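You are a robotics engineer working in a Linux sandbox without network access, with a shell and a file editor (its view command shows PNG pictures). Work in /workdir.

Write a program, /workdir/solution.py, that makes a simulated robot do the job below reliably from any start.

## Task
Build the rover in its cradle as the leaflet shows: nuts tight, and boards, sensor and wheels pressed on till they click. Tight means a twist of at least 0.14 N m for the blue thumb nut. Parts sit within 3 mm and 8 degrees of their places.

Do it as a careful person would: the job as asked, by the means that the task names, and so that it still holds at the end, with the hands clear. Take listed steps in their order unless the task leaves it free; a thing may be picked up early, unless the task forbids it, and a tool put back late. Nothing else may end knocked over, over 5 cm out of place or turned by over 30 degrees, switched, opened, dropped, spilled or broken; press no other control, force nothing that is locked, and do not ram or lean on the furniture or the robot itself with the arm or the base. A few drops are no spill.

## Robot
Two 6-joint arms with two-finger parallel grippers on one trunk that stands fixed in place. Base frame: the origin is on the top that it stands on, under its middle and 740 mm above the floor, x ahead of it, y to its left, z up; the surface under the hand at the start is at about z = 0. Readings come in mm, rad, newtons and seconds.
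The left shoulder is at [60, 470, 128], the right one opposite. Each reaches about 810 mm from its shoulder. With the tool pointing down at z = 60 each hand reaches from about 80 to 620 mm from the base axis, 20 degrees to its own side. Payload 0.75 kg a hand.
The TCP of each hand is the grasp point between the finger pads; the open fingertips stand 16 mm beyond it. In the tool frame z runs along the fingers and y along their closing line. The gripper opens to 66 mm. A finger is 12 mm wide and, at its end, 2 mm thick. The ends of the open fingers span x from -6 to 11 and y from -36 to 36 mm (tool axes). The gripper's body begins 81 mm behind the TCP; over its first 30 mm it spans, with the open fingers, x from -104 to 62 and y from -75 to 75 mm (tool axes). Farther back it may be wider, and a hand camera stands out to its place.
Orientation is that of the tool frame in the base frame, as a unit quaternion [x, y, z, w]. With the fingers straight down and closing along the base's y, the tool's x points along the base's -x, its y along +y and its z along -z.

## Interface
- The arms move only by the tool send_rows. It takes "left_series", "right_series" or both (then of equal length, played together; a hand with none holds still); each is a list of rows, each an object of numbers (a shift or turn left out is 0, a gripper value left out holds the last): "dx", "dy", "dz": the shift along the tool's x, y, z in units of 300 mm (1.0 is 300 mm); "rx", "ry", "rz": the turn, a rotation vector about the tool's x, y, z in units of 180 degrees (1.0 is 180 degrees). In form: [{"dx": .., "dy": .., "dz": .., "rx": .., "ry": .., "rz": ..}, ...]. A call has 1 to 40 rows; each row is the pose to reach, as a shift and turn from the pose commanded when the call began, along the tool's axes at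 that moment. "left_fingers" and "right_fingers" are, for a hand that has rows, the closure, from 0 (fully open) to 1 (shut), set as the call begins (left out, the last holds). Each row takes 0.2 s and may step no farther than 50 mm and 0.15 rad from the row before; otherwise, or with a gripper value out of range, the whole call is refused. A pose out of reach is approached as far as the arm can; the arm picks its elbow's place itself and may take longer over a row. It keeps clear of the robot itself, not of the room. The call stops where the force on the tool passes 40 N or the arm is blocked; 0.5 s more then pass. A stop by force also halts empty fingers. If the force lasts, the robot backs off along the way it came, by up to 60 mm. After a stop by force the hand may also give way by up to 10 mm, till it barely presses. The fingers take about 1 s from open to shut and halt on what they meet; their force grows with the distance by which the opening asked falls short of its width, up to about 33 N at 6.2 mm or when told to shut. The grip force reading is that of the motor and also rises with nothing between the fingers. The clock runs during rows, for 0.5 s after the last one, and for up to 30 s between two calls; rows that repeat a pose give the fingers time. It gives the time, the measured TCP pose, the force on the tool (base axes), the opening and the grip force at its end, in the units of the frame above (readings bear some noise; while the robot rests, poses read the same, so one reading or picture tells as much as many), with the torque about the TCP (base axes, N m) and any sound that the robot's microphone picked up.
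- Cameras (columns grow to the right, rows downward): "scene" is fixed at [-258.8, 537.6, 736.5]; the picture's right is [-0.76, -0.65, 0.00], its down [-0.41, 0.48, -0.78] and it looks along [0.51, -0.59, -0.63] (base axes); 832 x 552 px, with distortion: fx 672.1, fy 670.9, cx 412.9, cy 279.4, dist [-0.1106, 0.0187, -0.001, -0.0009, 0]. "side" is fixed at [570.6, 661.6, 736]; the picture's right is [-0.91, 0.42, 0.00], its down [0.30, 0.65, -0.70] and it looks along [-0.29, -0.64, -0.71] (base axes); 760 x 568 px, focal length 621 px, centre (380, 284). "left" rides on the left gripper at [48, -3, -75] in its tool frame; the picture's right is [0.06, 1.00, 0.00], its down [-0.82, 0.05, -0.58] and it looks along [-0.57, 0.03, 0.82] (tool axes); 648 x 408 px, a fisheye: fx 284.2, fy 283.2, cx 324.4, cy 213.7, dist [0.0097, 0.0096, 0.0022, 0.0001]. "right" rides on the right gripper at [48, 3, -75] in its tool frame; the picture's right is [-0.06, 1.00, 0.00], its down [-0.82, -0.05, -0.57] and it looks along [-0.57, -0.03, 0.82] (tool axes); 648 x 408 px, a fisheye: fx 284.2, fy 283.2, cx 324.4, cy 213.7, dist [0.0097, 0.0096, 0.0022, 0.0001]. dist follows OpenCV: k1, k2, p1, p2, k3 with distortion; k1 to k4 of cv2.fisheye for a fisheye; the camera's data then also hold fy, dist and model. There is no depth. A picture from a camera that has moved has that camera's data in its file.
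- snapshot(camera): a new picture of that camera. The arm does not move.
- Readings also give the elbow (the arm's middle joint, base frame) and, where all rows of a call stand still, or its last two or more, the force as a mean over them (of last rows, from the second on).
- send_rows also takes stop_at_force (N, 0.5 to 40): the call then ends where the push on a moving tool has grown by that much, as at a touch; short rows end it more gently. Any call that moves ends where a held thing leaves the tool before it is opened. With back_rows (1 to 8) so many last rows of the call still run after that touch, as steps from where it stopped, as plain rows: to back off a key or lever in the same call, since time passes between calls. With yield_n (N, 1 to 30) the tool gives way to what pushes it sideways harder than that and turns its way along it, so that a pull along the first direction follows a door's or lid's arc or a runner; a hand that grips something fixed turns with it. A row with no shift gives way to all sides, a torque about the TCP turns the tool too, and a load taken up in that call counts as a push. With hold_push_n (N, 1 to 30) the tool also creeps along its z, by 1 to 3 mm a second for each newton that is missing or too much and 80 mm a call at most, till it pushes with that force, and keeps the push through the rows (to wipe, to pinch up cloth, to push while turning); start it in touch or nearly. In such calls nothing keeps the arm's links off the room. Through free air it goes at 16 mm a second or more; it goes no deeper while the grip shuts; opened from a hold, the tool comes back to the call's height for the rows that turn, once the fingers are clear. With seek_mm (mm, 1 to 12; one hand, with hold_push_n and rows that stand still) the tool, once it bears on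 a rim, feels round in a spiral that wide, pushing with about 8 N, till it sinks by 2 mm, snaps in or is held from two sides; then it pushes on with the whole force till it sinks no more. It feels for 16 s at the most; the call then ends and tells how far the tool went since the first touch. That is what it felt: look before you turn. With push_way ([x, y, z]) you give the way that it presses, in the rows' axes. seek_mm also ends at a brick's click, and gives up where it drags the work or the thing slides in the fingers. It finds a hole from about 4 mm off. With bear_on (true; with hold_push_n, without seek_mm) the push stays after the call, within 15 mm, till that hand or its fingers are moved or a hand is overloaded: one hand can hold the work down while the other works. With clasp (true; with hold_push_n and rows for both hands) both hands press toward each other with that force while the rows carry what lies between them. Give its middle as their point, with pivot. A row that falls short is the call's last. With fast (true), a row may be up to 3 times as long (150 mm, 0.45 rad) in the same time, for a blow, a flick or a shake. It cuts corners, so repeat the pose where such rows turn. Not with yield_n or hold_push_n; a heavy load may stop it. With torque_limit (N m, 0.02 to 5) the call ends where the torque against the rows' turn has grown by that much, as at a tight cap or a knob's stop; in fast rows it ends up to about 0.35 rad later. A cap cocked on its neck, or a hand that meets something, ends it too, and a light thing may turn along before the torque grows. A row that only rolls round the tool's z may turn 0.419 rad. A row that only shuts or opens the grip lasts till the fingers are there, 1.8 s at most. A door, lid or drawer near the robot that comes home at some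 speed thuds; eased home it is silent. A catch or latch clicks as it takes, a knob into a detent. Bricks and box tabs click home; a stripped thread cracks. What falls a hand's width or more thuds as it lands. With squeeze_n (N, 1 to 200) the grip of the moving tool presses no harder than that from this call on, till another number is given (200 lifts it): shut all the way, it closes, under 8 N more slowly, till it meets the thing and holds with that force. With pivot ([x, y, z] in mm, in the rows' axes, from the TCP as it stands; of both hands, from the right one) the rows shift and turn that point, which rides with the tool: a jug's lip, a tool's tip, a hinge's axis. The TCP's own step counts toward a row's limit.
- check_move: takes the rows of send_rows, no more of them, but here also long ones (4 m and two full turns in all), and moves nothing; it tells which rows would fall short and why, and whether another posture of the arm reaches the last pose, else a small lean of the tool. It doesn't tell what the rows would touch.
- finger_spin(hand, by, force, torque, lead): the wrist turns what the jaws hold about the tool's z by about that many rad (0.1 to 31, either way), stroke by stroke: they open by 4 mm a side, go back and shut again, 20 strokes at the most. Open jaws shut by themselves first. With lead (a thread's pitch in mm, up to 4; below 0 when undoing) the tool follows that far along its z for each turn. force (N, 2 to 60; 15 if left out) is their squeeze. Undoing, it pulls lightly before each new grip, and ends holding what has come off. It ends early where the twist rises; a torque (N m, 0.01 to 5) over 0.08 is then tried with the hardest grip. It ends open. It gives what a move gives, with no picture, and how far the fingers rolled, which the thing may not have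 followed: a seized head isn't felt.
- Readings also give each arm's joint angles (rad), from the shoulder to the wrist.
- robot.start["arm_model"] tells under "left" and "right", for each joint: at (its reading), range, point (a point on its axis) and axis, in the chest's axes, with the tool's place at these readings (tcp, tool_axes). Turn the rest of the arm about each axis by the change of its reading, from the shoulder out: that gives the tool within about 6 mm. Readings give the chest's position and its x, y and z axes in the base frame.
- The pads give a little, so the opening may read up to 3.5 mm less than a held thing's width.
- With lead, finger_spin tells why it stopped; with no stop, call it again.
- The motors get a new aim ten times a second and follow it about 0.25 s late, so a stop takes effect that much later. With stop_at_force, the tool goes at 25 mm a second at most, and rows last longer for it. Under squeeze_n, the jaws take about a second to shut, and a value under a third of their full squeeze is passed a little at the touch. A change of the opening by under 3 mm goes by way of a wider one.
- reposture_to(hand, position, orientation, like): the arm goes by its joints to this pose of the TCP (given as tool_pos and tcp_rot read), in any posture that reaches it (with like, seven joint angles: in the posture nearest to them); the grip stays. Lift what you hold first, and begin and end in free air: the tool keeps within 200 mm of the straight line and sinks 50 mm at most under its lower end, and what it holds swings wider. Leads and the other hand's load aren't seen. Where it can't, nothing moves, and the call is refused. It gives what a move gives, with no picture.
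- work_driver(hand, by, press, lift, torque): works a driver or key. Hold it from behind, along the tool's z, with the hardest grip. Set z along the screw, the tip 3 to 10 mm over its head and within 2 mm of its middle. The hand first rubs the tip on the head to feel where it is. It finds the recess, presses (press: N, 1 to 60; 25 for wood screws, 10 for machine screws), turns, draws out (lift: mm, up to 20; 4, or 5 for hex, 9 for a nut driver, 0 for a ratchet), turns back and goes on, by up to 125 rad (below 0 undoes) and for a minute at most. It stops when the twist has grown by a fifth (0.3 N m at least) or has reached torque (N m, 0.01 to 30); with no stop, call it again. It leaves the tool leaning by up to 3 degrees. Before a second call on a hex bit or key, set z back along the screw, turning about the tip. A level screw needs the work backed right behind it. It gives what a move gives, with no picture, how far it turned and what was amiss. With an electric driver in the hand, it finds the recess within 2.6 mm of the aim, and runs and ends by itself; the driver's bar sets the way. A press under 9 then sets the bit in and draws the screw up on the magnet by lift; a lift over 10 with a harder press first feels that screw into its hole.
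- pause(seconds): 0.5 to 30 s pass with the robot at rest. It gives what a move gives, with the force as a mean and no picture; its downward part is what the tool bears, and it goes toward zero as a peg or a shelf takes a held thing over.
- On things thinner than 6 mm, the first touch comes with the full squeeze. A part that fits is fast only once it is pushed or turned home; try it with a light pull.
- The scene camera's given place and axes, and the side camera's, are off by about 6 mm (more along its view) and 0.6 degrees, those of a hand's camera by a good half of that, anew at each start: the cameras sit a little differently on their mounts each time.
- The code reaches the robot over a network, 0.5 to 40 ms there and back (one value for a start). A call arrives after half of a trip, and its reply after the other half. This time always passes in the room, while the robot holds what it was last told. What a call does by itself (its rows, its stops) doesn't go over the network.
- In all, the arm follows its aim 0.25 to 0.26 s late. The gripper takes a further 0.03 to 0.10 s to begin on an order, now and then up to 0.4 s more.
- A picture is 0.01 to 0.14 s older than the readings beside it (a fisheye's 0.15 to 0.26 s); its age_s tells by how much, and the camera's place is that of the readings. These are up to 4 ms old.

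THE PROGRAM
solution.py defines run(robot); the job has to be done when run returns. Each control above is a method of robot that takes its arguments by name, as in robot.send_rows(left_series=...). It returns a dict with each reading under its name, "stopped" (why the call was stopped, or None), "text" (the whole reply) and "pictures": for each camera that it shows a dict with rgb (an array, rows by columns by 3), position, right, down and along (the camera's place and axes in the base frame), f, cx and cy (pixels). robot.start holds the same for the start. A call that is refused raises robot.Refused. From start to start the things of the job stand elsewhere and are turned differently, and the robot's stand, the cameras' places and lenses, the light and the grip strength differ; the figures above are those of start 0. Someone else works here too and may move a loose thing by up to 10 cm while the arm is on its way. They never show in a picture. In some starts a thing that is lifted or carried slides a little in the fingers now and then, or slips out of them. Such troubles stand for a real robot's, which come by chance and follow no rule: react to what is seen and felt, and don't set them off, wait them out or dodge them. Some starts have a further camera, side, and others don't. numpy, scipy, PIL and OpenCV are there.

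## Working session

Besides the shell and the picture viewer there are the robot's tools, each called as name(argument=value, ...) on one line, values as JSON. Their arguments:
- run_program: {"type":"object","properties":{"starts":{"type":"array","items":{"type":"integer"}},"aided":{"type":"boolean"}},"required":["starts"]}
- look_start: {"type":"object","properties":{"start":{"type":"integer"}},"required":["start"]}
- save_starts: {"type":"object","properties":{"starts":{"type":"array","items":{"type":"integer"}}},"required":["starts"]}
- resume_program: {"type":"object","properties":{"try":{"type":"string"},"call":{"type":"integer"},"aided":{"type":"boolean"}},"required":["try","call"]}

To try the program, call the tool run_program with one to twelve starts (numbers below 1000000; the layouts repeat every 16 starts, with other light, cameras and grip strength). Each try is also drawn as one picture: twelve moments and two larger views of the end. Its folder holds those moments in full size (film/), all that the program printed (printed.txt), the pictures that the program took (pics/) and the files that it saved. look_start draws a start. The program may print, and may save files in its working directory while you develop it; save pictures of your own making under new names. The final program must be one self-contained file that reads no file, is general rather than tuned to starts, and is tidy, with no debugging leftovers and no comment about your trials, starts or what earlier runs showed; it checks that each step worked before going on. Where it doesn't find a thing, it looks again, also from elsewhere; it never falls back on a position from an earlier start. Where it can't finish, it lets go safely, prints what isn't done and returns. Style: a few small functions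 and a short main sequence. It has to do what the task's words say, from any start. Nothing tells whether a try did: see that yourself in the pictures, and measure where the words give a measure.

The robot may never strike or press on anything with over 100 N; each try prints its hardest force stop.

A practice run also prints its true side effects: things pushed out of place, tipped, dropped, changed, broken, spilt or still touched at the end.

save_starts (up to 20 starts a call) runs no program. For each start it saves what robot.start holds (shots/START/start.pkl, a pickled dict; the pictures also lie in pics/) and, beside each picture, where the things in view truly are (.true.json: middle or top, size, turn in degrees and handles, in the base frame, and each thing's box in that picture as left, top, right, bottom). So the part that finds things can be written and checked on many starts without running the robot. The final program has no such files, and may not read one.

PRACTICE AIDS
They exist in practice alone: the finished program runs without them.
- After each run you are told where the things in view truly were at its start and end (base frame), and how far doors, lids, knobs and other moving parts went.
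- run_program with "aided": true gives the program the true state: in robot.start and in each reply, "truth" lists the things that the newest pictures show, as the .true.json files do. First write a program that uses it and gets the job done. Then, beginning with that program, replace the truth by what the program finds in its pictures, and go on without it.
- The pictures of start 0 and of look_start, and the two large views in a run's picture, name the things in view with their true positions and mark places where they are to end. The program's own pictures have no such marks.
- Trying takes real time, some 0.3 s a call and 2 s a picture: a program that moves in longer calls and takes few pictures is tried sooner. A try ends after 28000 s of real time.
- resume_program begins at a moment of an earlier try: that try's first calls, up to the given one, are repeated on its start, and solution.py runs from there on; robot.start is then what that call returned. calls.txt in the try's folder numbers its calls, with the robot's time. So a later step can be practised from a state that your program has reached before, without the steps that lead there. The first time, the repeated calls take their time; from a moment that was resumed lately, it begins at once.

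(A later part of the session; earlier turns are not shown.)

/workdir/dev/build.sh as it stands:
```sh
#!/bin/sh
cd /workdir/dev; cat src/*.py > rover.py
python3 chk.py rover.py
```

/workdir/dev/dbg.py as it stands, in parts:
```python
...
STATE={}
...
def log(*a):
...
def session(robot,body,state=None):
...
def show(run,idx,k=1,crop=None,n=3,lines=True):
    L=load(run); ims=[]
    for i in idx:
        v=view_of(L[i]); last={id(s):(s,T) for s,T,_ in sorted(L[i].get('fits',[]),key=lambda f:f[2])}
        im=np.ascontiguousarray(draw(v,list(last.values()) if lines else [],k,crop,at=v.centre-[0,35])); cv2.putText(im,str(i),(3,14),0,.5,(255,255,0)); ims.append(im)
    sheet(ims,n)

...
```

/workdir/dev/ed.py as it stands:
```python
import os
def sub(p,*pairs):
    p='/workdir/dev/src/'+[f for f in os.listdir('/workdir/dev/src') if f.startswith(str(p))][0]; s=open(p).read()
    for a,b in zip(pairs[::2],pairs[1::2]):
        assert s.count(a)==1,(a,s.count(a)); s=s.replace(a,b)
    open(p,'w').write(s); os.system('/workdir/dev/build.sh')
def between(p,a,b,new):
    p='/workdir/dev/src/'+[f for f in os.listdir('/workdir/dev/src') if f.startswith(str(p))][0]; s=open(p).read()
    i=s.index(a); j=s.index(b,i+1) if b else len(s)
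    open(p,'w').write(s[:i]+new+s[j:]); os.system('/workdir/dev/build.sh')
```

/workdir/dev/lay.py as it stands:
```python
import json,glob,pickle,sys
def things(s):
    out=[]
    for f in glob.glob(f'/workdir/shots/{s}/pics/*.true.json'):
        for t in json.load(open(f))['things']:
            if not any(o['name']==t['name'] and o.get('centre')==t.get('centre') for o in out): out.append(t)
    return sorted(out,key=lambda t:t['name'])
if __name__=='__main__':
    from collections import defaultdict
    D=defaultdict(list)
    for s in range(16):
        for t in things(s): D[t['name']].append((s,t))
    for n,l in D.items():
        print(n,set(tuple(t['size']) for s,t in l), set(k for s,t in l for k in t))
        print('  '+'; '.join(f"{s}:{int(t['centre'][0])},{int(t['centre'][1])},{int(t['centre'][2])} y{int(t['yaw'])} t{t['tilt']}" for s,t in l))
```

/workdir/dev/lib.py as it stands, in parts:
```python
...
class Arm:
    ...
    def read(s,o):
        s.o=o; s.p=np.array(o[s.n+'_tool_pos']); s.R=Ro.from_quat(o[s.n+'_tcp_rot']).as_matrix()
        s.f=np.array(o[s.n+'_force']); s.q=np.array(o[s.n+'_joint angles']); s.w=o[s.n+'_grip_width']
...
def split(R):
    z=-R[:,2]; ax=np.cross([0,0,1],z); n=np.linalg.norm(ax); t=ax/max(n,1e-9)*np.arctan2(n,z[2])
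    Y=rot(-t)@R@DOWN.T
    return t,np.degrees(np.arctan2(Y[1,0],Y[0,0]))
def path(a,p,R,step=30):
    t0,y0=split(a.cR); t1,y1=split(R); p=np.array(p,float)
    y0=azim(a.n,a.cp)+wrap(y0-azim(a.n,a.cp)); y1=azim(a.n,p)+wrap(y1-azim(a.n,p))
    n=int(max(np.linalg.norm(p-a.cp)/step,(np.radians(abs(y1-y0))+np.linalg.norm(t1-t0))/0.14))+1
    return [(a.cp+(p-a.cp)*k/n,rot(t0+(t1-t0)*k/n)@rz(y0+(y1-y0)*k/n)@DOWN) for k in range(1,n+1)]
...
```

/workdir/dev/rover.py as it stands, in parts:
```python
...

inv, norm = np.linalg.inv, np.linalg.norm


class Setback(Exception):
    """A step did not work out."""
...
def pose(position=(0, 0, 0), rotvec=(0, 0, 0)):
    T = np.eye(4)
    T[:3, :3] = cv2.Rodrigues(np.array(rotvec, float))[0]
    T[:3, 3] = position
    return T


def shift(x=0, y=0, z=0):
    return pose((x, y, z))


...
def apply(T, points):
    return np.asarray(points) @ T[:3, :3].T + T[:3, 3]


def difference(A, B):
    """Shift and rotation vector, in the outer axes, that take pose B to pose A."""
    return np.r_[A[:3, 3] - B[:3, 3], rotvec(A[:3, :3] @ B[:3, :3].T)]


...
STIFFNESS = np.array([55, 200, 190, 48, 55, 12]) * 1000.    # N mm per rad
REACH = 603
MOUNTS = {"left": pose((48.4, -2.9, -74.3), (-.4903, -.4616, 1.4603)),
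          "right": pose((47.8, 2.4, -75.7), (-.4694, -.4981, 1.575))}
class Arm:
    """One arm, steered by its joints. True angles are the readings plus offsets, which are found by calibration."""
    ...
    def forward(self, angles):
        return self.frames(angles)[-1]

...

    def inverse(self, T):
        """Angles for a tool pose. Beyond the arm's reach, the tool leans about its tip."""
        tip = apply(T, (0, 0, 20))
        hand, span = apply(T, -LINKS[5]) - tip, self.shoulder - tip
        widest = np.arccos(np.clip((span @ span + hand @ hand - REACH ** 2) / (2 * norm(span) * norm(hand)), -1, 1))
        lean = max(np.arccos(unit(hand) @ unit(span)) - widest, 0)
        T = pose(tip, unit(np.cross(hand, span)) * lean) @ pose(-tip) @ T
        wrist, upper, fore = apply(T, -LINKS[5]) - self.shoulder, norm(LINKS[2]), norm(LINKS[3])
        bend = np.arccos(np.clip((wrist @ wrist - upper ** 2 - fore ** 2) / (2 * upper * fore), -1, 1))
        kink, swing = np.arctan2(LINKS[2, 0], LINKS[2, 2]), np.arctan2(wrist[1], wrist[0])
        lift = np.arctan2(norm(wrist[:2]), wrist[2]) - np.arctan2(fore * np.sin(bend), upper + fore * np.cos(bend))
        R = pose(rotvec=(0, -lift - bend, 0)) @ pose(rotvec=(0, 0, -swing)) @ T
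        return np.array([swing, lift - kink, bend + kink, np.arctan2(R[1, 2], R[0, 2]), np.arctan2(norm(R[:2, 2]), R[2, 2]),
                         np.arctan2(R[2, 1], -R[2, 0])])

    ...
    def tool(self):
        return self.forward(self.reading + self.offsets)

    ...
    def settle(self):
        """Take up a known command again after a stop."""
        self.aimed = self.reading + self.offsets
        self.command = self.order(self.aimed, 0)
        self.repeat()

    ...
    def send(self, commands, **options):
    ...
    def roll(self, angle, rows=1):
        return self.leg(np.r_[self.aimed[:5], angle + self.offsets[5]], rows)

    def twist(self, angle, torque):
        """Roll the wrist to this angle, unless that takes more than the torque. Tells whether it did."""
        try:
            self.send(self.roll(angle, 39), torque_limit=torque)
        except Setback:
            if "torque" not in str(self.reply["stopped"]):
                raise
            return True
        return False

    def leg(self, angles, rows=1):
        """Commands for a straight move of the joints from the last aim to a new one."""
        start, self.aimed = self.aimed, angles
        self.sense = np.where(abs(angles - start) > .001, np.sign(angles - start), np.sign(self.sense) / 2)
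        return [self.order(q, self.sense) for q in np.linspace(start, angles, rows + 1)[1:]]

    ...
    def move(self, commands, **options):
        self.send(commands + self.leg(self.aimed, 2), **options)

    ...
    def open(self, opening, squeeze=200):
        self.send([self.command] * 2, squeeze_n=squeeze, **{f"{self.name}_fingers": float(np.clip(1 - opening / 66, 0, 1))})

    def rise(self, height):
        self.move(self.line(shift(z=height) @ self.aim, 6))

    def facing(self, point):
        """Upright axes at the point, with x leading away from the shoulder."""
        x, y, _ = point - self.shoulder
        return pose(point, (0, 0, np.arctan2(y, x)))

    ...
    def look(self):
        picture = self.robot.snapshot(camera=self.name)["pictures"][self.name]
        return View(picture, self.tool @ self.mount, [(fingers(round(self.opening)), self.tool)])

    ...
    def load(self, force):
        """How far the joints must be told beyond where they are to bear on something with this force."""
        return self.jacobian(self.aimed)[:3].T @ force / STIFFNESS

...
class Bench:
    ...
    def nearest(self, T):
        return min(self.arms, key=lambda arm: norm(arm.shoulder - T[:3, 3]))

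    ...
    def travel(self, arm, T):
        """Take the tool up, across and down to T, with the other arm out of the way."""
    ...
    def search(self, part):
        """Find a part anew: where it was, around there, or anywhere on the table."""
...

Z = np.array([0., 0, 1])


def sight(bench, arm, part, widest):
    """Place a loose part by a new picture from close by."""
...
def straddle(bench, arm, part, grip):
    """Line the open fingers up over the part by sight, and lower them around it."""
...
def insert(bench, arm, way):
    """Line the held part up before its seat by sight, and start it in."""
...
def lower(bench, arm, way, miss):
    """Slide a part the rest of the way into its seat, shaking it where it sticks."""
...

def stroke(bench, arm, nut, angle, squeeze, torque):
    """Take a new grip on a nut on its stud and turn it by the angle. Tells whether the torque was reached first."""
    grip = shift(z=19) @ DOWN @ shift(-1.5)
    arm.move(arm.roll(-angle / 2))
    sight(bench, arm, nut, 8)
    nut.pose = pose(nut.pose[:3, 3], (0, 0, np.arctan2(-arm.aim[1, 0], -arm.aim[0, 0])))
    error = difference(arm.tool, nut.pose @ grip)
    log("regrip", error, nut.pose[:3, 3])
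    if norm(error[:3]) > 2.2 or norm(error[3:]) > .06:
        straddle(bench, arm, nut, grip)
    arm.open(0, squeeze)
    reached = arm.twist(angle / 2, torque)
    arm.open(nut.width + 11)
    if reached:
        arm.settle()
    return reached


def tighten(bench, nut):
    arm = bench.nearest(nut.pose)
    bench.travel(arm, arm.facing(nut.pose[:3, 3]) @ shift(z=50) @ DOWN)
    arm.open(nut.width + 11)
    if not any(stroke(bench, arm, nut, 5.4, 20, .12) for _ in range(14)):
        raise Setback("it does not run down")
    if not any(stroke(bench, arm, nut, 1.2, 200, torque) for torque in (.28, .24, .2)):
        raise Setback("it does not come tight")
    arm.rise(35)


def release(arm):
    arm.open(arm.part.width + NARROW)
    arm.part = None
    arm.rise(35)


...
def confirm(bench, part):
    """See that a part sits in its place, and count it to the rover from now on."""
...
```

```bash
cd /workdir/dev && python3 - <<'E'
from ed import *
sub(4,'REACH = 603\n','',
'''    def inverse(self, T):
        """Angles for a tool pose. Beyond the arm's reach, the tool leans about its tip."""
        tip = apply(T, (0, 0, 20))
        hand, span = apply(T, -LINKS[5]) - tip, self.shoulder - tip
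        widest = np.arccos(np.clip((span @ span + hand @ hand - REACH ** 2) / (2 * norm(span) * norm(hand)), -1, 1))
''','''    def inverse(self, T, least_bend=.22):
        """Angles for a tool pose. Where the elbow would have to be too straight, the tool leans about its tip."""
        tip, (upper, fore) = apply(T, (0, 0, 12)), norm(LINKS[2:4], axis=1)
        hand, span = apply(T, -LINKS[5]) - tip, self.shoulder - tip
        reach = (upper + fore) * np.cos((least_bend + self.offsets[2]) / 2)
        widest = np.arccos(np.clip((span @ span + hand @ hand - reach ** 2) / (2 * norm(span) * norm(hand)), -1, 1))
''',
'wrist, upper, fore = apply(T, -LINKS[5]) - self.shoulder, norm(LINKS[2]), norm(LINKS[3])','wrist = apply(T, -LINKS[5]) - self.shoulder')
between(4,'    def twist','    def leg','''    def twist(self, angle, torque):
        """Bear down a little and roll the wrist to this angle, at most with the torque. Tells why it stopped, if it did."""
        self.aimed, self.sense = self.reading + self.offsets, np.zeros(6)
        with suppress(Setback):
            self.send([q + self.load(-3 * Z) for q in self.roll(angle, 20)] + self.leg(self.aimed, 2), torque_limit=torque)
        return self.reply["stopped"] or ""

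''')
sub(7,'Z = np.array([0., 0, 1])\n\n\n','')
sub(1,'inv, norm = np.linalg.inv, np.linalg.norm\n','inv, norm = np.linalg.inv, np.linalg.norm\nZ = np.array([0., 0, 1])\n')
between(7,'def stroke','def release','''def stroke(bench, arm, nut, angle, squeeze, torque):
    """Take a new grip on a nut on its stud and turn it by the angle. Tells whether the torque was reached first."""
    arm.move(arm.roll(-angle / 2))
    for attempt in range(4):
        sight(bench, arm, nut, 8)
        nut.pose = pose(nut.pose[:3, 3], (0, 0, np.arctan2(-arm.aim[1, 0], -arm.aim[0, 0])))
        ideal = arm.forward(arm.inverse(nut.pose @ shift(z=19) @ DOWN @ shift(-1.5), .45))
        error = difference(inv(ideal) @ arm.tool, np.eye(4))
        log("regrip", error, nut.pose[:3, 3])
        if norm(error[:3] * (1, .6, .6)) < 1.6 + .3 * attempt and norm(error[3:5]) < .04:
            break
        straddle(bench, arm, nut, inv(nut.pose) @ ideal)
    arm.open(0, squeeze)
    stopped = arm.twist(angle / 2, torque)
    arm.open(nut.width + 11)
    if stopped:
        arm.settle()
    return "torque" in stopped


def tighten(bench, nut):
    arm = bench.nearest(nut.pose)
    bench.travel(arm, arm.facing(nut.pose[:3, 3]) @ shift(z=50) @ DOWN)
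    arm.open(nut.width + 11)
    if not any(stroke(bench, arm, nut, 5.4, 10, .07) for _ in range(14)):
        raise Setback("it does not run down")
    if not any(stroke(bench, arm, nut, 1.2, 200, torque) for torque in (.28, .24, .2)):
        raise Setback("it does not come tight")
    arm.rise(35)


''')
E
cat ex.py | head -60; grep -h -A3 "regrip" ../runs/043_start0/log.txt | cut -c1-130 | head -60
```

```text
ARGS 318 ('cast', True)
ARGS 225 ('cast', True)
ARGS 318 ('cast', True)
ARGS 225 ('cast', True)
UNDEFINED twist Z
UNDEFINED thumb Z
ARGS 318 ('cast', True)
ARGS 225 ('cast', True)
ARGS 319 ('cast', True)
ARGS 226 ('cast', True)
ARGS 319 ('cast', True)
ARGS 226 ('cast', True)
from dbg import *
def servo(bench,arm):
    part = arm.part
    way = -(bench.plate @ part.seat)[:3, 2]
    def above(gap):
        return bench.rover.pose @ part.seat @ shift(z=part.travel + gap) @ inv(arm.hold)
    bench.travel(arm, above(15))
    measure(bench, arm, 16)
    bias, gap = np.zeros(6), 5
    for attempt in range(12):
        arm.approach(moved(above(gap), bias), way)
        miss = measure(bench, arm)
        bias, gap = bias + (difference(arm.aim, arm.tool) - bias) * (.7 if attempt else 1), 2
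        if norm(miss[:2]) + abs(miss[5]) * part.shape.radii.max() / 2 < .45 + .08 * attempt: break
    arm.move(arm.leg(arm.aimed + arm.nudge(way) * (miss[2] - part.travel + 3.5), 6))
    measure(bench,arm)
    return way
def grab(b,part):
    while True:
        if b.busy: b.park(b.busy)
        for a in b.arms: a.open(part.width+18)
        s,t,*more=plan(b,part); log(part.name, s.arm.name, s.cost,t.cost, len(more), rotvec(s.grip @ DOWN) * 57.3)
        part.pose=s.pose; pick(b,s.arm,part,s.grip)
        if not more: break
        set_down(b,s.arm,t.pose)
    part.seat = inv(b.plate) @ t.pose @ shift(z=-part.travel)
    return s.arm
def fetch(b,p):
    try: return grab(b,p)
    except Setback as e: log(e); b.search(p); return grab(b,p)
def see(b,a,p):
    v=a.look(); m=v.fit(p.shape,p.pose,doubt(2,2),b.things(p),8); p.pose=m.pose; r=v.fit(b.rover.shape,b.rover.pose,doubt(2,.3),b.things(b.rover),8)
    log(difference(inv(r.pose@p.seat)@m.pose,np.eye(4)),m.score,inv(a.tool)[:3]@m.pose[:,3])
def refresh(b):
    K={p.name:p for p in kit()}
    for p in b.loose:
        for k in ('shape','seat','travel','handle','width','pitches'): setattr(p,k,getattr(K[p.name],k))
    for a in b.arms: a.signs=np.array([-a.side,1,1,-a.side,1,-a.side])
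def done(b,a,p):
    release(a); b.loose.remove(p); b.rover.shape=b.rover.shape.joined(p.shape,p.seat); a.look(); log('SAVE')
def tr(b,n): return [(t['centre'],t['yaw'],t['tilt'],t['foot_top_z']) for t in b.robot.truth if n in t['name'] and t['centre'][2]>30]
def creep(b,a,way,n,d=1.,pic=True):
    for k in range(n):
        load=a.jacobian(a.aimed)[:3].T@way/STIFFNESS
        a.send(list(np.linspace(a.command,a.command+load*d,4)[1:])+[a.command+load*d]*2)
        log(k,a.tool[:3,3],np.array(a.reply[a.name+'_mean force']))
        if a.reply.get('heard'): return
def poke(b,a,p,at,n=10):
    a.open(0); see(b,a,p)
    a.approach(p.pose@shift(*at)@shift(z=16.4+3)@DOWN,-Z); see(b,a,p)
    creep(b,a,-Z,n,2)
    a.move(a.line(shift(z=25)@a.aim,4)); see(b,a,p)
315/118 regrip [1.6 0.7 30.2 0.0 -0.2 0.3] [289.6 -59.8 66.2]
317/119 pick [1.0 2.2 0.1 0.0 0.4 1.2] [-1.2 0.3 -0.2 -0.0 0.1 0.1]
319/120 pick [-0.8 -1.0 0.5 -0.1 0.2 0.0] [-0.8 0.1 -0.1 -0.0 0.1 0.1]
321/121 pick [0.4 -0.2 -0.6 -0.1 0.3 0.2] [-0.8 -0.1 -0.3 -0.1 0.2 0.1]
328/122 regrip [-0.2 -1.4 -0.1 -0.6 0.2 0.1] [290.1 -59.4 66.2]
334/123 regrip [-0.3 0.1 -1.0 -0.3 0.2 -0.1] [290.2 -59.6 65.5]
340/124 regrip [-0.1 -1.3 -1.0 -0.5 0.2 0.3] [290.2 -59.0 64.9]
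346/125 regrip [-1.3 -1.9 -1.2 -0.6 0.5 0.3] [290.4 -58.7 64.2]
348/126 pick [0.6 1.3 0.1 -0.1 0.3 2.3] [-0.7 0.4 0.0 -0.0 0.1 0.1]
350/127 pick [0.5 -0.4 -0.5 -0.0 0.4 0.5] [-0.9 -0.0 -0.2 -0.1 0.2 0.2]
357/128 regrip [-0.9 -1.2 -2.4 -0.5 0.3 0.1] [290.3 -59.2 63.6]
359/129 pick [0.5 0.4 -0.5 0.0 0.5 -1.4] [-0.3 -0.0 -0.2 -0.0 0.1 -0.0]
366/130 regrip [0.2 -0.3 -1.1 -0.1 -0.1 0.3] [290.3 -59.4 62.8]
372/131 regrip [-0.3 -0.8 -1.5 -0.3 0.1 0.3] [290.1 -59.3 62.0]
  ! 374 send_rows {'stopped': 'stopped in row 5 (right hand): the torque grew by the amount asked; the commanded pose is now the m
378/132 regrip [-1.5 -1.9 -0.6 -0.0 -0.4 0.2] [290.4 -59.1 61.5]
380/133 pick [0.6 -1.5 0.4 0.1 0.2 0.3] [-0.7 0.2 0.2 0.0 0.1 0.1]
382/134 pick [1.2 -0.2 0.0 -0.1 -0.1 -0.1] [-0.8 0.8 0.3 0.0 0.0 0.2]
  ! 385 send_rows {'stopped': 'stopped in row 26 (right hand): the torque grew by the amount asked; the commanded pose is now the 
--
427/148 regrip [1.2 0.1 30.7 -0.1 -0.1 0.1] [405.9 -60.1 66.5]
429/149 pick [0.3 0.2 1.7 0.0 0.3 -0.7] [-0.5 -0.1 0.8 -0.1 0.1 -0.0]
436/150 regrip [-0.7 -0.3 -1.9 -0.1 0.0 0.2] [406.3 -59.8 66.4]
442/151 regrip [0.5 -0.8 -0.9 -0.2 -0.1 -0.1] [406.4 -59.7 65.3]
448/152 regrip [-1.0 -1.4 0.0 -0.5 0.1 -0.0] [406.5 -59.6 64.7]
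454/153 regrip [-0.8 -1.7 0.5 -0.6 0.1 -0.2] [406.3 -59.6 64.0]
460/154 regrip [-0.4 -0.2 0.1 -0.1 -0.0 0.2] [406.3 -59.5 63.7]
466/155 regrip [-0.4 -1.2 1.1 -0.4 0.0 0.3] [406.5 -59.3 62.7]
472/156 regrip [-0.5 -1.7 2.3 -0.5 0.1 -0.1] [406.5 -59.6 62.2]
474/157 pick [0.4 1.7 0.8 -0.2 -0.1 1.9] [-0.4 0.6 0.5 0.1 0.1 0.0]
476/158 pick [1.3 0.1 0.9 0.1 -0.0 0.1] [-0.9 0.3 1.0 0.0 0.1 0.1]
478/159 pick [-1.1 0.8 0.4 -0.3 -0.1 -0.3] [-1.1 0.7 1.3 0.1 0.1 0.1]
--
487/161 regrip [-2.7 -5.4 2.2 -0.6 0.2 0.3] [406.5 -58.5 61.8]
489/162 pick [1.1 1.6 0.9 -0.0 0.5 -0.1] [0.8 0.5 0.4 0.2 -0.1 0.1]
491/163 pick [0.2 -0.2 -0.1 0.0 0.0 -1.1] [0.6 0.6 0.5 0.2 -0.1 0.1]
497/164 regrip [2.3 1.7 -2.5 0.0 -0.1 -0.1] [406.0 -60.3 61.4]
499/165 pick [-0.9 0.0 1.6 0.1 0.3 -0.0] [-0.0 -0.4 0.7 0.0 0.0 0.0]
  ! 502 send_rows {'stopped': 'stopped in row 11 (right hand): the torque grew by the amount asked; the commanded pose is now the 
507/166 placed [-0.6 0.4 -0.3 0.2 0.9 -0.3] 1.00 0.79
```

```bash
cd /workdir/dev && sed -i 's/^python3 chk.py rover.py/python3 chk.py rover.py | grep -v "cast"/' build.sh && python3 - <<'E'
from ed import *
sub(4,'self.send([q + self.load(-3 * Z) for q in self.roll(angle, 20)] + self.leg(self.aimed, 2), torque_limit=torque)',
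'self.send([q + self.load(-3 * Z) * (k < 36) for k, q in enumerate(self.roll(angle, 39))], torque_limit=torque)')
sub(7,'nut, 5.4, 10','nut, 5.3, 10')
E
cat > ../solution.py <<'E'
import sys; sys.path.insert(0,'/workdir/dev')
from dbg import *
def tr(b,*ns): return [(t['name'][-7:],*t['centre'],t['yaw'],t['tilt']) for t in b.robot.truth if any(n in t['name'] for n in ns) and t['centre'][2]>30]
def run(robot):
    N=[0]; _tw=Arm.twist
    def tw(self,angle,torque):
        N[0]+=1
        if N[0]>3: return _tw(self,angle,torque)
        self.aimed, self.sense = self.reading + self.offsets, np.zeros(6)
        rows=[q + self.load(-3 * Z) * (k < 36) for k, q in enumerate(self.roll(angle, 39))]
        for k in range(0,39,7):
            self.send(rows[k:k+7]); self.look(); log('tw',self.tool[:3,3],self.force,self.opening,tr(STATE['b'],'deck'))
        return ''
    Arm.twist=tw
    def body(b):
        arm=b.busy; part=arm.part; way=-Z
        lower(b,arm,way,insert(b,arm,way)); release(arm); log('SAVE')
        tighten(b,part); confirm(b,part); log(tr(b,'deck','nut'))
    session(robot,body,('043_start9',414))
E
cat whole.py
```

```text
import sys; sys.path.insert(0,'/workdir/dev')
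from dbg import *
def run(robot): whole(robot)
```

resume_program(try="043_start9", call=414, aided=true)

```text
start 9: the program ran to its end; ended at 1334 s after 217 calls; force stops 0; side effects: rv nut0 is still touched; rv deck is still touched; picture: runs/044_start9/film.png
truly, at the start (base frame, mm): gear motor middle [199.0, 142.0, 11.0], turned 146.0 degrees; spacer sleeve middle [501.0, -16.0, 11.0], turned 154.0 degrees; gear motor middle [258.0, -139.0, 11.0], turned 34.0 degrees; spacer sleeve middle [296.0, 317.0, 11.0], turned 36.0 degrees; battery pack middle [97.0, -24.0, 9.0], turned -7.0 degrees; rover deck middle [469.0, 296.0, 16.0], turned -19.0 degrees; rover wheel middle [390.0, 185.0, 27.0], turned 0.0 degrees; blue thumb nut middle [285.0, -222.0, 7.0], turned 109.0 degrees; rover wheel middle [390.0, -205.0, 27.0], turned 0.0 degrees; blue thumb nut middle [345.0, 126.0, 7.0], turned -65.0 degrees; rover controller board middle [304.0, -418.0, 5.0], turned 142.0 degrees; motor shield middle [351.0, -289.0, 10.0], turned -22.0 degrees; distance sensor middle [503.0, -210.0, 14.0], turned 129.0 degrees; rover chassis middle [339.0, -10.0, 45.0], turned -90.0 degrees; rover leaflet middle [641.0, -13.0, 133.0], turned -90.0 degrees
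truly, at the end (base frame, mm): gear motor middle [386.0, 39.0, 52.0], turned -122.0 degrees; gear motor middle [380.0, -59.0, 50.0], turned 58.0 degrees; spacer sleeve middle [413.0, -12.0, 51.0], turned 121.0 degrees; battery pack middle [356.0, -9.0, 49.0], turned -93.0 degrees; rover deck middle [356.0, -10.0, 69.0], turned -93.0 degrees; rover wheel middle [390.0, 185.0, 27.0], turned 0.0 degrees; blue thumb nut middle [413.0, -12.0, 74.0], turned 92.0 degrees; rover wheel middle [390.0, -205.0, 27.0], turned 0.0 degrees; blue thumb nut middle [297.0, -6.0, 73.0], turned 40.0 degrees; rover controller board middle [304.0, -418.0, 5.0], turned 142.0 degrees; motor shield middle [351.0, -289.0, 10.0], turned -22.0 degrees; distance sensor middle [503.0, -210.0, 14.0], turned 129.0 degrees; rover chassis middle [344.0, -8.0, 50.0], turned -93.0 degrees; rover leaflet middle [641.0, -13.0, 133.0], turned -90.0 degrees
```

```bash
cd /workdir && grep -v " pick " runs/044_start9/log.txt | cut -c1-170
```

```text
417/0 miss [-0.4 0.3 20.0 0.2 -1.0 0.7] 0.72 0.75 [-0.2 -0.2 0.5 0.1 -1.0 -0.2]
419/1 miss [0.6 2.3 13.3 0.2 0.5 -0.2] 0.73 0.69 [-0.2 -0.2 0.4 0.2 -0.8 -0.3]
421/2 miss [0.0 -0.9 4.7 -0.2 -0.3 0.3] 0.72 0.71 [-0.3 -0.2 0.5 0.3 -0.8 -0.2]
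423/3 miss [0.2 1.0 6.2 0.2 -0.2 0.0] 0.72 0.71 [-0.2 -0.2 0.5 0.2 -0.8 -0.2]
425/4 miss [0.2 0.5 5.0 -0.2 -0.0 0.2] 0.71 0.69 [-0.2 -0.3 0.4 0.5 -0.7 -0.2]
426/4 dipped
427/5 miss [0.7 -0.6 2.8 -0.4 -0.1 0.2] 0.75 0.71 [-0.1 -0.2 0.3 0.3 -0.4 -0.2]
429/5 shaken
430/6 miss [-0.1 -0.5 -1.1 -0.3 -0.4 0.1] 0.79 0.67 [-0.2 -0.2 0.3 0.0 -0.7 -0.1]
432/6 pressed
433/7 miss [-0.1 -0.6 -1.2 -0.6 -0.2 -0.2] 0.78 0.66 [-0.2 -0.2 0.2 -0.0 -0.3 -0.1]
435/7 SAVE t=933
439/8 regrip [3.7 -0.6 -29.1 -0.4 -0.3 0.0] [414.3 -5.6 65.1]
449/13 regrip [-0.6 0.4 -3.2 -0.1 0.4 0.0] [414.5 -6.2 65.5]
457/17 regrip [-0.2 0.7 -4.8 -0.3 0.6 -0.1] [414.4 -6.4 65.5]
463/20 regrip [0.4 1.4 -5.2 0.0 0.6 0.2] [414.6 -6.2 65.5]
475/25 tw [413.8 -6.4 88.4] [-2.5 -4.1 1.5] 21.60 [('er deck', 351.0, -10.0, 63.0, -90.0, 0)]
477/26 tw [413.3 -6.3 86.3] [8.5 10.4 7.1] 21.60 [('er deck', 351.0, -10.0, 63.0, -89.0, 0)]
479/27 tw [412.9 -6.7 86.3] [-3.7 -5.0 -0.1] 21.20 [('er deck', 350.0, -11.0, 63.0, -90.0, 0)]
481/28 tw [413.7 -6.4 86.2] [-6.0 -6.9 -0.4] 21.20 [('er deck', 350.0, -11.0, 63.0, -90.0, 0)]
483/29 tw [413.5 -6.3 85.9] [-2.3 -4.6 -0.3] 21.20 [('er deck', 351.0, -10.0, 63.0, -90.0, 0)]
485/30 tw [413.8 -6.2 86.2] [-0.6 -0.4 -1.5] 20.90 [('er deck', 351.0, -10.0, 63.0, -90.0, 0)]
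488/31 regrip [2.3 -0.8 -5.6 -0.1 1.2 0.0] [414.9 -5.4 65.1]
494/34 regrip [1.6 -0.0 -10.6 0.4 0.8 0.2] [414.3 -5.5 64.5]
502/38 regrip [0.4 -0.5 -2.7 -0.1 0.8 0.0] [414.6 -5.5 65.1]
505/39 tw [413.4 -7.1 86.5] [-9.7 -12.3 -0.4] 21.20 [('er deck', 351.0, -11.0, 63.0, -91.0, 0)]
507/40 tw [413.4 -6.9 86.0] [-8.2 -9.8 0.0] 21.20 [('er deck', 351.0, -11.0, 63.0, -91.0, 0)]
509/41 tw [413.1 -7.6 85.4] [1.9 1.8 3.1] 20.90 [('er deck', 350.0, -11.0, 63.0, -91.0, 0)]
511/42 tw [413.3 -7.5 85.0] [-2.6 -3.8 0.8] 20.90 [('er deck', 351.0, -11.0, 63.0, -91.0, 0)]
513/43 tw [413.4 -7.6 84.9] [1.3 -0.1 1.4] 20.90 [('er deck', 351.0, -11.0, 63.0, -91.0, 0)]
515/44 tw [413.5 -7.5 85.7] [4.2 7.0 0.2] 20.90 [('er deck', 351.0, -11.0, 64.0, -91.0, 0)]
518/45 regrip [2.3 -0.7 -5.6 0.1 1.3 0.0] [414.4 -6.8 64.8]
526/49 regrip [-0.4 0.7 -5.7 -0.1 0.4 0.3] [414.3 -6.8 64.3]
532/52 regrip [1.6 -0.1 -8.0 0.3 1.0 0.2] [414.3 -7.0 64.4]
542/57 regrip [-1.6 0.7 5.7 -0.6 0.2 -0.1] [414.4 -6.8 64.5]
550/60 tw [413.8 -7.7 85.8] [6.4 7.5 5.9] 20.90 [('er deck', 350.0, -11.0, 63.0, -91.0, 0)]
552/61 tw [413.3 -8.2 85.7] [-1.6 -2.7 0.2] 20.90 [('er deck', 351.0, -11.0, 63.0, -91.0, 0)]
554/62 tw [413.3 -7.8 85.8] [1.0 1.4 1.0] 20.90 [('er deck', 351.0, -11.0, 63.0, -91.0, 0)]
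556/63 tw [413.2 -7.2 85.2] [8.1 10.9 7.7] 21.20 [('er deck', 351.0, -11.0, 63.0, -91.0, 0)]
558/64 tw [413.2 -7.4 85.0] [-3.9 -4.8 -0.6] 20.90 [('er deck', 351.0, -11.0, 63.0, -91.0, 0)]
560/65 tw [413.6 -7.1 85.1] [-3.3 -3.9 -4.6] 20.90 [('er deck', 351.0, -11.0, 63.0, -91.0, 0)]
563/66 regrip [1.7 -0.3 -5.6 -0.0 0.7 -0.1] [414.4 -6.4 63.6]
573/71 regrip [0.2 0.0 -7.9 -0.1 0.5 -0.1] [413.9 -6.9 63.1]
581/75 regrip [0.7 0.3 -4.8 0.0 0.6 0.1] [414.3 -6.9 63.5]
587/78 regrip [0.4 -0.6 4.4 0.1 0.3 -0.2] [414.4 -6.7 64.0]
597/81 regrip [-0.5 1.4 -0.3 -0.1 0.5 0.2] [414.2 -6.8 63.3]
602/82 regrip [-1.2 1.0 -1.1 -0.3 0.2 0.1] [414.3 -6.6 62.5]
607/83 regrip [-0.4 0.9 -0.6 -0.3 0.5 -0.1] [414.2 -6.8 62.1]
612/84 regrip [2.2 -0.1 -3.9 -0.1 1.2 0.1] [414.2 -6.9 61.4]
620/88 regrip [0.0 0.5 -6.4 0.0 0.2 -0.1] [413.9 -6.9 61.2]
626/91 regrip [1.4 -0.6 -2.5 0.1 0.7 -0.1] [413.9 -7.1 61.0]
Traceback (most recent call last):
  File "/workdir/dev/rover.py", line 1120, in <genexpr>
    if not any(stroke(bench, arm, nut, 5.3, 10, .07) for _ in range(14)):
               ~~~~~~^^^^^^^^^^^^^^^^^^^^^^^^^^^^^^^
  File "/workdir/dev/rover.py", line 1100, in stroke
    sight(bench, arm, nut, 8)
    ~~~~~^^^^^^^^^^^^^^^^^^^^
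  File "/workdir/dev/rover.py", line 990, in sight
    raise Setback("it is not where it was")
rover.Setback: it is not where it was
real 427 cpu 11
```

```bash
cd /workdir/dev && tail -22 ../runs/044_start9/log.txt | head -12 | cut -c1-150; tail -14 ../runs/044_start9/calls.txt; python3 -c "
from dbg import *
L=load('044_start9'); n=len(L); print(n)
for i in range(n-6,n): print(i,L[i]['tool'][:3,3],[(t['centre'],t['yaw'],t['tilt']) for t in L[i]['truth'] if 'deck' in t['name']])
show('044_start9',[n-4,n-3,n-2,n-1],2,(330,280),2)
"
```

```text
597/81 regrip [-0.5 1.4 -0.3 -0.1 0.5 0.2] [414.2 -6.8 63.3]
602/82 regrip [-1.2 1.0 -1.1 -0.3 0.2 0.1] [414.3 -6.6 62.5]
607/83 regrip [-0.4 0.9 -0.6 -0.3 0.5 -0.1] [414.2 -6.8 62.1]
612/84 regrip [2.2 -0.1 -3.9 -0.1 1.2 0.1] [414.2 -6.9 61.4]
614/85 pick [2.0 1.1 0.2 0.2 0.3 -0.5] [-1.1 0.2 0.1 -0.1 0.1 0.0]
616/86 pick [1.6 0.6 -3.0 -0.1 0.1 -2.0] [-1.8 0.2 -1.3 -0.2 0.2 -0.0]
618/87 pick [0.1 0.8 3.6 -0.2 -0.1 -1.4] [-1.9 0.5 0.7 -0.1 0.2 -0.1]
620/88 regrip [0.0 0.5 -6.4 0.0 0.2 -0.1] [413.9 -6.9 61.2]
622/89 pick [2.1 1.5 -1.1 0.4 0.4 -0.3] [-1.3 0.4 -0.5 -0.2 0.2 0.0]
624/90 pick [0.9 0.1 -2.1 0.1 0.3 -1.3] [-1.7 0.4 -1.5 -0.2 0.3 0.0]
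626/91 regrip [1.4 -0.6 -2.5 0.1 0.7 -0.1] [413.9 -7.1 61.0]
Traceback (most recent call last):
618 1296.8 s snapshot
619 1298.6 s send_rows
620 1298.6 s snapshot
621 1302.4 s send_rows
622 1302.4 s snapshot
623 1305.8 s send_rows
624 1305.8 s snapshot
625 1308.0 s send_rows
626 1308.0 s snapshot
627 1309.8 s send_rows
628 1324.4 s send_rows
629 1325.7 s send_rows
630 1334.3 s send_rows
631 1334.3 s snapshot
93
87 [411.92  -9.21  90.92] [([350.0, -11.0, 63.0], -91.0, 0)]
88 [412.1   -8.61  86.48] [([350.0, -11.0, 63.0], -91.0, 0)]
89 [414.31  -9.26  96.03] [([350.0, -11.0, 63.0], -91.0, 0)]
90 [412.68  -8.48  97.03] [([350.0, -11.0, 63.0], -91.0, 0)]
91 [413.17  -7.11  82.56] [([350.0, -11.0, 63.0], -91.0, 0)]
92 [411.79  -5.51  83.68] [([356.0, -10.0, 69.0], -93.0, 1)]
```

View /workdir/dev/m.png

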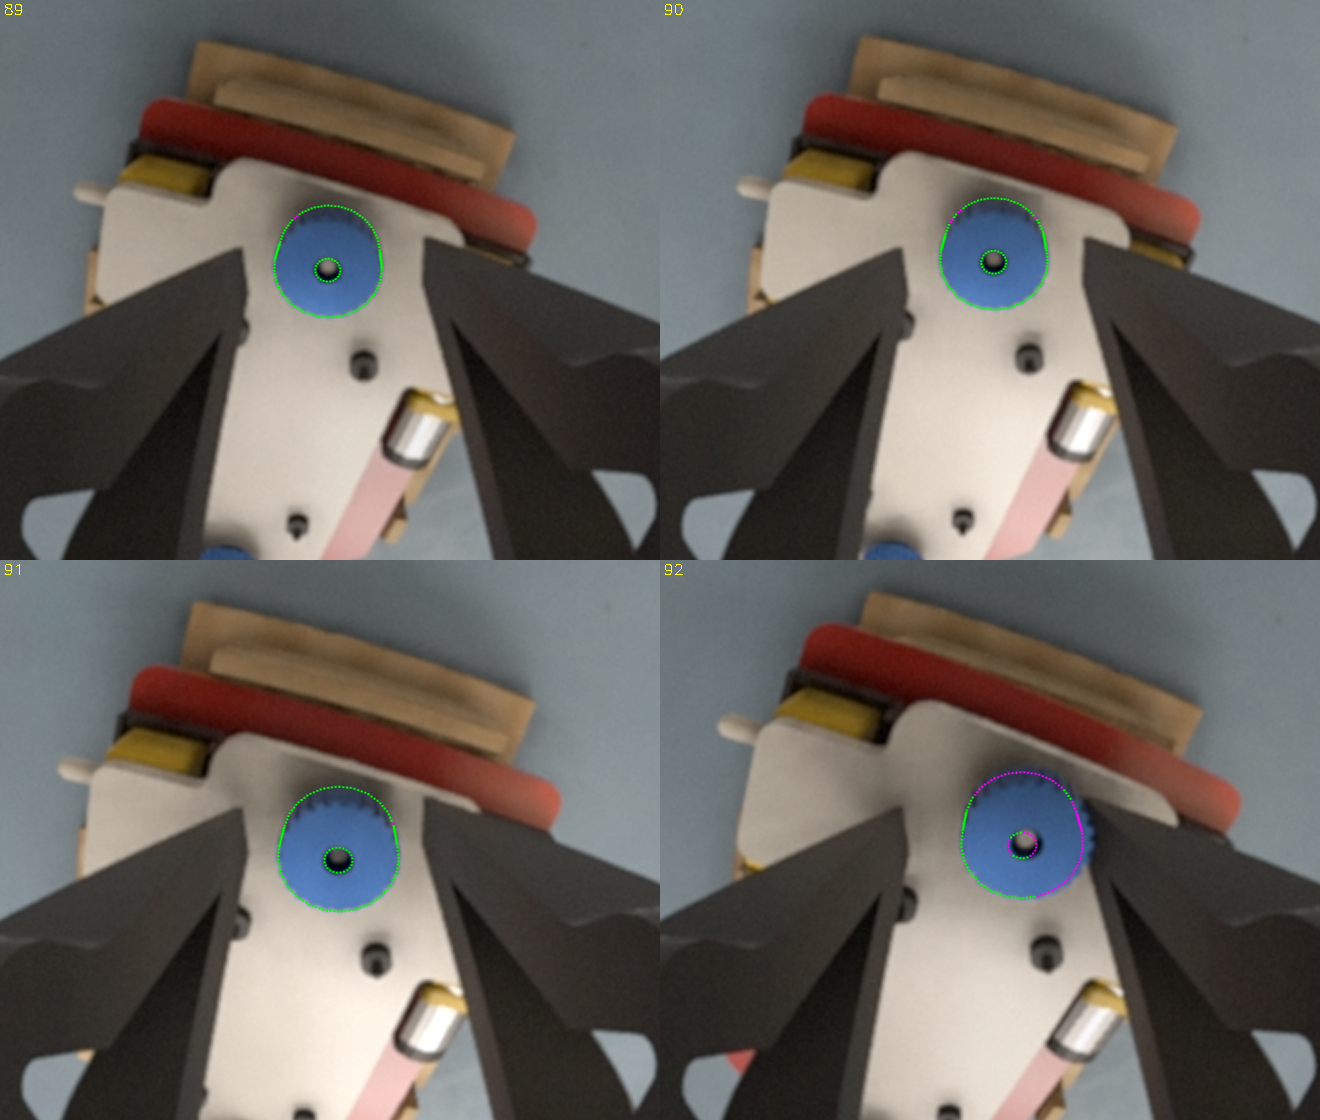

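```bash
cd /workdir && python3 - <<'E'
import re
for r in ['043_start0','043_start10','043_start11','043_start9']:
    C=[l.split() for l in open(f'runs/{r}/calls.txt')]; T={int(c[0]):float(c[1]) for c in C if c[0].isdigit()}
    L=open(f'runs/{r}/log.txt').read().split('\n'); print(r); out=''
    for i,l in enumerate(L):
        if 'regrip' in l:
            j=i
            while ' pick ' in L[j+1]: j+=1
            n=int(L[j].split('/')[0])+(2 if j==i else 3)
            m=re.search(r'row (\d+)',L[j+1])
            out+=f" z{l.split()[-1][:-1]}:{T[n]-T[n-1]:.1f}s"+(f'(row{m.group(1)})' if m else '')
        if 'placed' in l and out: print(out); out=''
    print(out)
E
ls runs | tr '\n' ' '; grep -l "torque" runs/*/log.txt
```

```text
043_start0
 z66.2:12.7s z66.2:11.4s z65.5:12.3s z64.9:11.0s z64.2:8.6s z63.6:11.0s z62.8:11.0s z62.0:2.7s(row5) z61.5:9.3s(row26)
 z66.5:11.8s z66.4:11.0s z65.3:11.8s z64.7:11.4s z64.0:11.4s z63.7:11.4s z62.7:11.0s z62.2:9.2s(row22) z61.8:12.0s z61.4:4.7s(row11)

043_start10
 z65.6:8.6s z65.6:12.7s z65.2:13.4s z64.2:13.1s z63.6:14.6s z63.1:8.6s z62.2:11.8s z61.6:4.8s(row10) z60.5:12.0s z60.4:4.7s(row13)
 z65.2:8.6s z65.3:12.2s z64.8:8.5s z64.1:12.6s z63.4:8.6s z62.8:11.7s z62.1:11.8s z61.6:3.2s(row7) z61.1:14.8s z60.4:1.2s(row3)

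043_start11
 z65.1:13.4s z65.1:8.6s z64.7:14.2s z63.7:13.8s z63.2:15.5s z62.5:13.3s z61.5:8.5s z60.6:3.4s(row7) z61.1:14.0s z61.1:14.0s z61.1:3.8s(row8)
 z64.9:14.3s z64.6:13.8s z64.1:13.4s z63.2:8.6s z62.5:13.4s z61.8:13.8s z61.1:14.6s z60.4:2.1s(row4) z60.6:11.6s z60.7:12.8s z60.7:2.4s(row5)

043_start9
 z66.5:8.6s z66.0:10.9s z65.3:11.0s z64.7:11.8s z64.1:11.0s z63.3:9.1s z62.8:12.2s z61.8:3.5s(row8) z60.5:13.2s z60.5:8.8s(row26)
 z65.6:8.6s z65.9:8.6s z65.1:8.5s z64.7:9.8s z63.7:8.9s z63.4:13.0s z62.8:8.6s z61.9:8.6s z61.3:14.6s(row40)
004_start10 005_start13 008_start10 008_start3 008_start7 013_start0 013_start1 013_start10 013_start4 014_start10 015_start10 016_start3 017_start3 018_start3 024_start3 029_start3 030_start3 031_start3 032_start3 033_start3 034_start3 035_start3 036_start3 037_start3 038_start0 038_start1 038_start10 038_start11 038_start15 038_start2 039_start1 040_start1 041_start0 043_start0 043_start10 043_start11 043_start9 044_start9 runs/008_start10/log.txt
runs/008_start3/log.txt
runs/008_start7/log.txt
runs/015_start10/log.txt
runs/024_start3/log.txt
runs/029_start3/log.txt
runs/043_start0/log.txt
runs/043_start10/log.txt
runs/043_start11/log.txt
runs/043_start9/log.txt
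```

```bash
cd /workdir && grep -v -E "miss|pick|closed" runs/024_start3/log.txt | cut -c1-150 | tail -50; sed -n 1,40p runs/024_start3/solution.py | cut -c1-200
```

```text
337/26 regrip [0.2 2.2 0.3]
345/27 regrip [-1.6 -0.3 -2.4]
347/28 regrip [-1.0 -0.2 0.9]
354/29 regrip [-2.0 -0.2 1.5]
356/30 regrip [-0.1 1.2 -0.0]
363/31 regrip [-1.7 2.9 -2.2]
365/32 regrip [-0.7 0.2 -0.1]
372/33 regrip [1.2 -5.0 -3.8]
374/34 regrip [-0.3 -1.6 0.8]
376/35 regrip [0.3 0.5 0.5]
  ! 378 send_rows {'stopped': 'stopped in row 6 (right hand): the torque grew by the amount asked; the commanded pose is now the measured one'}
382/36 regrip [3.8 1.8 -0.6]
384/37 regrip [1.5 1.5 -0.1]
386/38 regrip [-0.1 0.6 -0.3]
  ! 388 send_rows {'stopped': 'stopped in row 18 (right hand): the torque grew by the amount asked; the commanded pose is now the measured one'}
393/39 SAVE
393/39 [([242.0, -10.0, 68.0], 144.0, 0, [61.0, 74.0])]
393/39 rear nut right 19.90 0 [0.0 -0.0 0.0]
  ! 394 send_rows {'right hand out of reach, approached as far as the arm can': "row 19 (row 19: the arm would meet the robot's body; short by 13.0 mm
394/39 the right arm was stopped
423/53 rear nut right 17.69 0 [0.0 -0.0 0.0]
  ! 425 send_rows {'right hand out of reach, approached as far as the arm can': "row 20 (row 20: the arm would meet the robot's body; short by 12.0 mm
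Traceback (most recent call last):
  File "/workdir/dev/rover.py", line 765, in travel
    arm.move(arm.line(rise) + [q for angles in routes[np.argmax(rooms)][1:] for q in arm.leg(angles, pace)] +
    ~~~~~~~~^^^^^^^^^^^^^^^^^^^^^^^^^^^^^^^^^^^^^^^^^^^^^^^^^^^^^^^^^^^^^^^^^^^^^^^^^^^^^^^^^^^^^^^^^^^^^^^^^
  File "/workdir/dev/rover.py", line 648, in move
    self.send(commands + self.leg(self.aimed, 2), **options)
    ~~~~~~~~~^^^^^^^^^^^^^^^^^^^^^^^^^^^^^^^^^^^^^^^^^^^^^^^
  File "/workdir/dev/rover.py", line 618, in send
    raise Setback(f"the {self.name} arm was stopped")
rover.Setback: the right arm was stopped

During handling of the above exception, another exception occurred:

Traceback (most recent call last):
  File "/workdir/dev/rover.py", line 765, in travel
    arm.move(arm.line(rise) + [q for angles in routes[np.argmax(rooms)][1:] for q in arm.leg(angles, pace)] +
    ~~~~~~~~^^^^^^^^^^^^^^^^^^^^^^^^^^^^^^^^^^^^^^^^^^^^^^^^^^^^^^^^^^^^^^^^^^^^^^^^^^^^^^^^^^^^^^^^^^^^^^^^^
  File "/workdir/dev/rover.py", line 648, in move
    self.send(commands + self.leg(self.aimed, 2), **options)
    ~~~~~~~~~^^^^^^^^^^^^^^^^^^^^^^^^^^^^^^^^^^^^^^^^^^^^^^^
  File "/workdir/dev/rover.py", line 618, in send
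    raise Setback(f"the {self.name} arm was stopped")
rover.Setback: the right arm was stopped
real 337 cpu 8
import sys; sys.path.insert(0,'/workdir/dev')
from ex import *
def body(b):
    refresh(b)
    for p in b.loose[:2]:
        a=fetch(b,p); insert(b,a); tighten(b,a); done(b,a,p); log(tr(b,'nut'))
    for p in b.loose[:3]:
        a=fetch(b,p); log('SAVE'); way=servo(b,a); log(tr(b,p.name))
        for f in (5,10,15,20,25):
            a.press(f*way,.012); measure(b,a); log(f,tr(b,p.name))
        done(b,a,p)
def run(robot): session(robot,body,('018_start3',254))
```

```bash
cd /workdir && cat runs/039_start1/solution.py | cut -c1-220; head -30 runs/039_start1/log.txt | cut -c1-150
```

```text
import sys; sys.path.insert(0,'/workdir/dev')
from dbg import *
def body(b):
    for a in b.arms: a.restart(b.robot.start); b.park(a)
    a=b.arms[0]; rng=np.random.default_rng(0)
    for P in ((250,-120,110),(390,-20,110)):
        b.travel(a,shift(*P)@DOWN)
        def trial(name,f):
            E=[]
            for k in range(10):
                T=shift(*(P+rng.uniform(-2,2,3)))@DOWN; f(T); E.append(np.r_[(a.reading-a.inverse(T))*1000,(a.tool-T)[:3,3]@a.facing(np.array(P))[:3,:3]])
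            E=np.array(E); print(f'{name:14s}',E.mean(0).round(1),E.std(0).round(1))
        trial('old',lambda T:a.approach(T,-Z))
        S=np.array([1,1,1,-1,-1,1])
        for s,rows in ((.006,1),(.012,1),(.012,3),(.025,1),(.025,3)):
            def f(T):
                q=a.inverse(T); a.move(a.leg(q-S*s)*3+a.leg(q,rows)+[a.order(q,S)]*2)
            trial(f'step {s} {rows}',f)
        def f(T):
            q=a.inverse(T); a.move(a.leg(q-S*.012)*3+a.leg(q,1))
        trial('step nohold',f)
        def f(T):
            q=a.inverse(T); a.aimed=q; a.send([a.order(q,S*(-1)**k*m) for k,m in enumerate(np.linspace(2.2,.6,10)) for _ in range(2)]+[a.order(q,0)])
        trial('degauss',f)
def run(robot): session(robot,body)
old            [-0.8  1.1 -1.6 -1.1 -3.2  1.4  1.1 -0.5 -0. ] [1.1 1.4 2.1 1.8 1.7 2.  0.4 0.4 0.5]
step 0.006 1   [-0.4 -0.4  2.7 -2.7 -2.8  0.1 -0.2 -0.7 -0.6] [1.3 1.8 3.  0.5 2.1 3.8 0.8 0.5 0.6]
step 0.012 1   [ 1.7 -1.1  3.4 -1.9 -2.8  1.6 -0.5  0.3 -0.5] [3.2 2.9 3.4 1.1 3.7 4.1 0.7 1.2 0.8]
step 0.012 3   [ 0.3  0.1  1.5 -1.8 -0.9  1.5 -0.3 -0.2 -0.5] [1.1 1.5 2.4 1.5 3.1 1.5 0.5 0.4 0.6]
step 0.025 1   [ 1.3 -1.3  2.6 -1.2 -1.8  2.2 -0.4  0.3 -0.2] [2.  2.5 3.  1.  2.1 2.4 0.9 0.7 0.5]
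step 0.025 3   [ 0.6 -1.   3.7 -2.8 -3.6  2.5 -0.4 -0.3 -0.6] [1.1 2.1 2.9 1.7 2.4 2.6 0.9 0.4 0.4]
step nohold    [-0.3 -2.5 -2.7 -0.1 -2.4  0.9  1.3 -0.2  1.8] [2.3 1.6 2.7 2.3 3.2 3.9 0.4 0.6 0.7]
degauss        [-0.2  0.9 -3.   1.1 -1.3 -2.   1.2  0.1  0.5] [1.9 1.5 2.5 1.3 2.7 2.3 0.9 0.8 0.8]
old            [-1.1 -1.5  5.9 -0.4 -5.  -0.7 -0.  -0.7 -0.9] [1.3 3.  3.9 2.4 5.2 2.8 0.6 0.4 2. ]
step 0.006 1   [ 0.9 -0.1  9.9 -2.  -2.7  0.8 -1.3  0.1 -2.9] [1.1 4.  6.9 1.4 3.3 1.4 0.7 0.6 1.1]
step 0.012 1   [ 1.7  3.2 -0.4 -1.4  0.8  2.7 -0.2  0.7 -1.7] [1.3 6.2 9.6 1.3 4.9 1.  1.2 0.7 1.3]
step 0.012 3   [-0.8  2.2  5.1 -0.8 -1.5  1.8 -0.7 -0.6 -2.7] [1.2 4.2 6.  1.3 5.  2.3 0.7 0.6 2.1]
step 0.025 1   [ 2.4  4.1 -2.4 -1.8  1.8  0.5 -0.   1.  -1.6] [ 1.5  7.1 12.8  0.9  6.4  1.8  1.1  0.9  1. ]
step 0.025 3   [ 0.4  2.3  2.5 -1.3 -1.   1.3 -0.3 -0.1 -2. ] [ 1.   7.1 11.9  1.8  5.1  1.7  1.2  0.6  1. ]
step nohold    [-0.2 -0.9  1.8  0.1 -0.1  1.8 -0.3 -0.1 -0.1] [ 1.4  5.2 10.4  2.6  6.4  1.5  0.8  0.6  1. ]
degauss        [ 0.   0.1  0.4  1.2 -2.1 -0.   0.3  0.3 -0.2] [1.4 5.8 8.5 1.  6.1 1.7 0.9 0.8 2.4]
real 180 cpu 4
```

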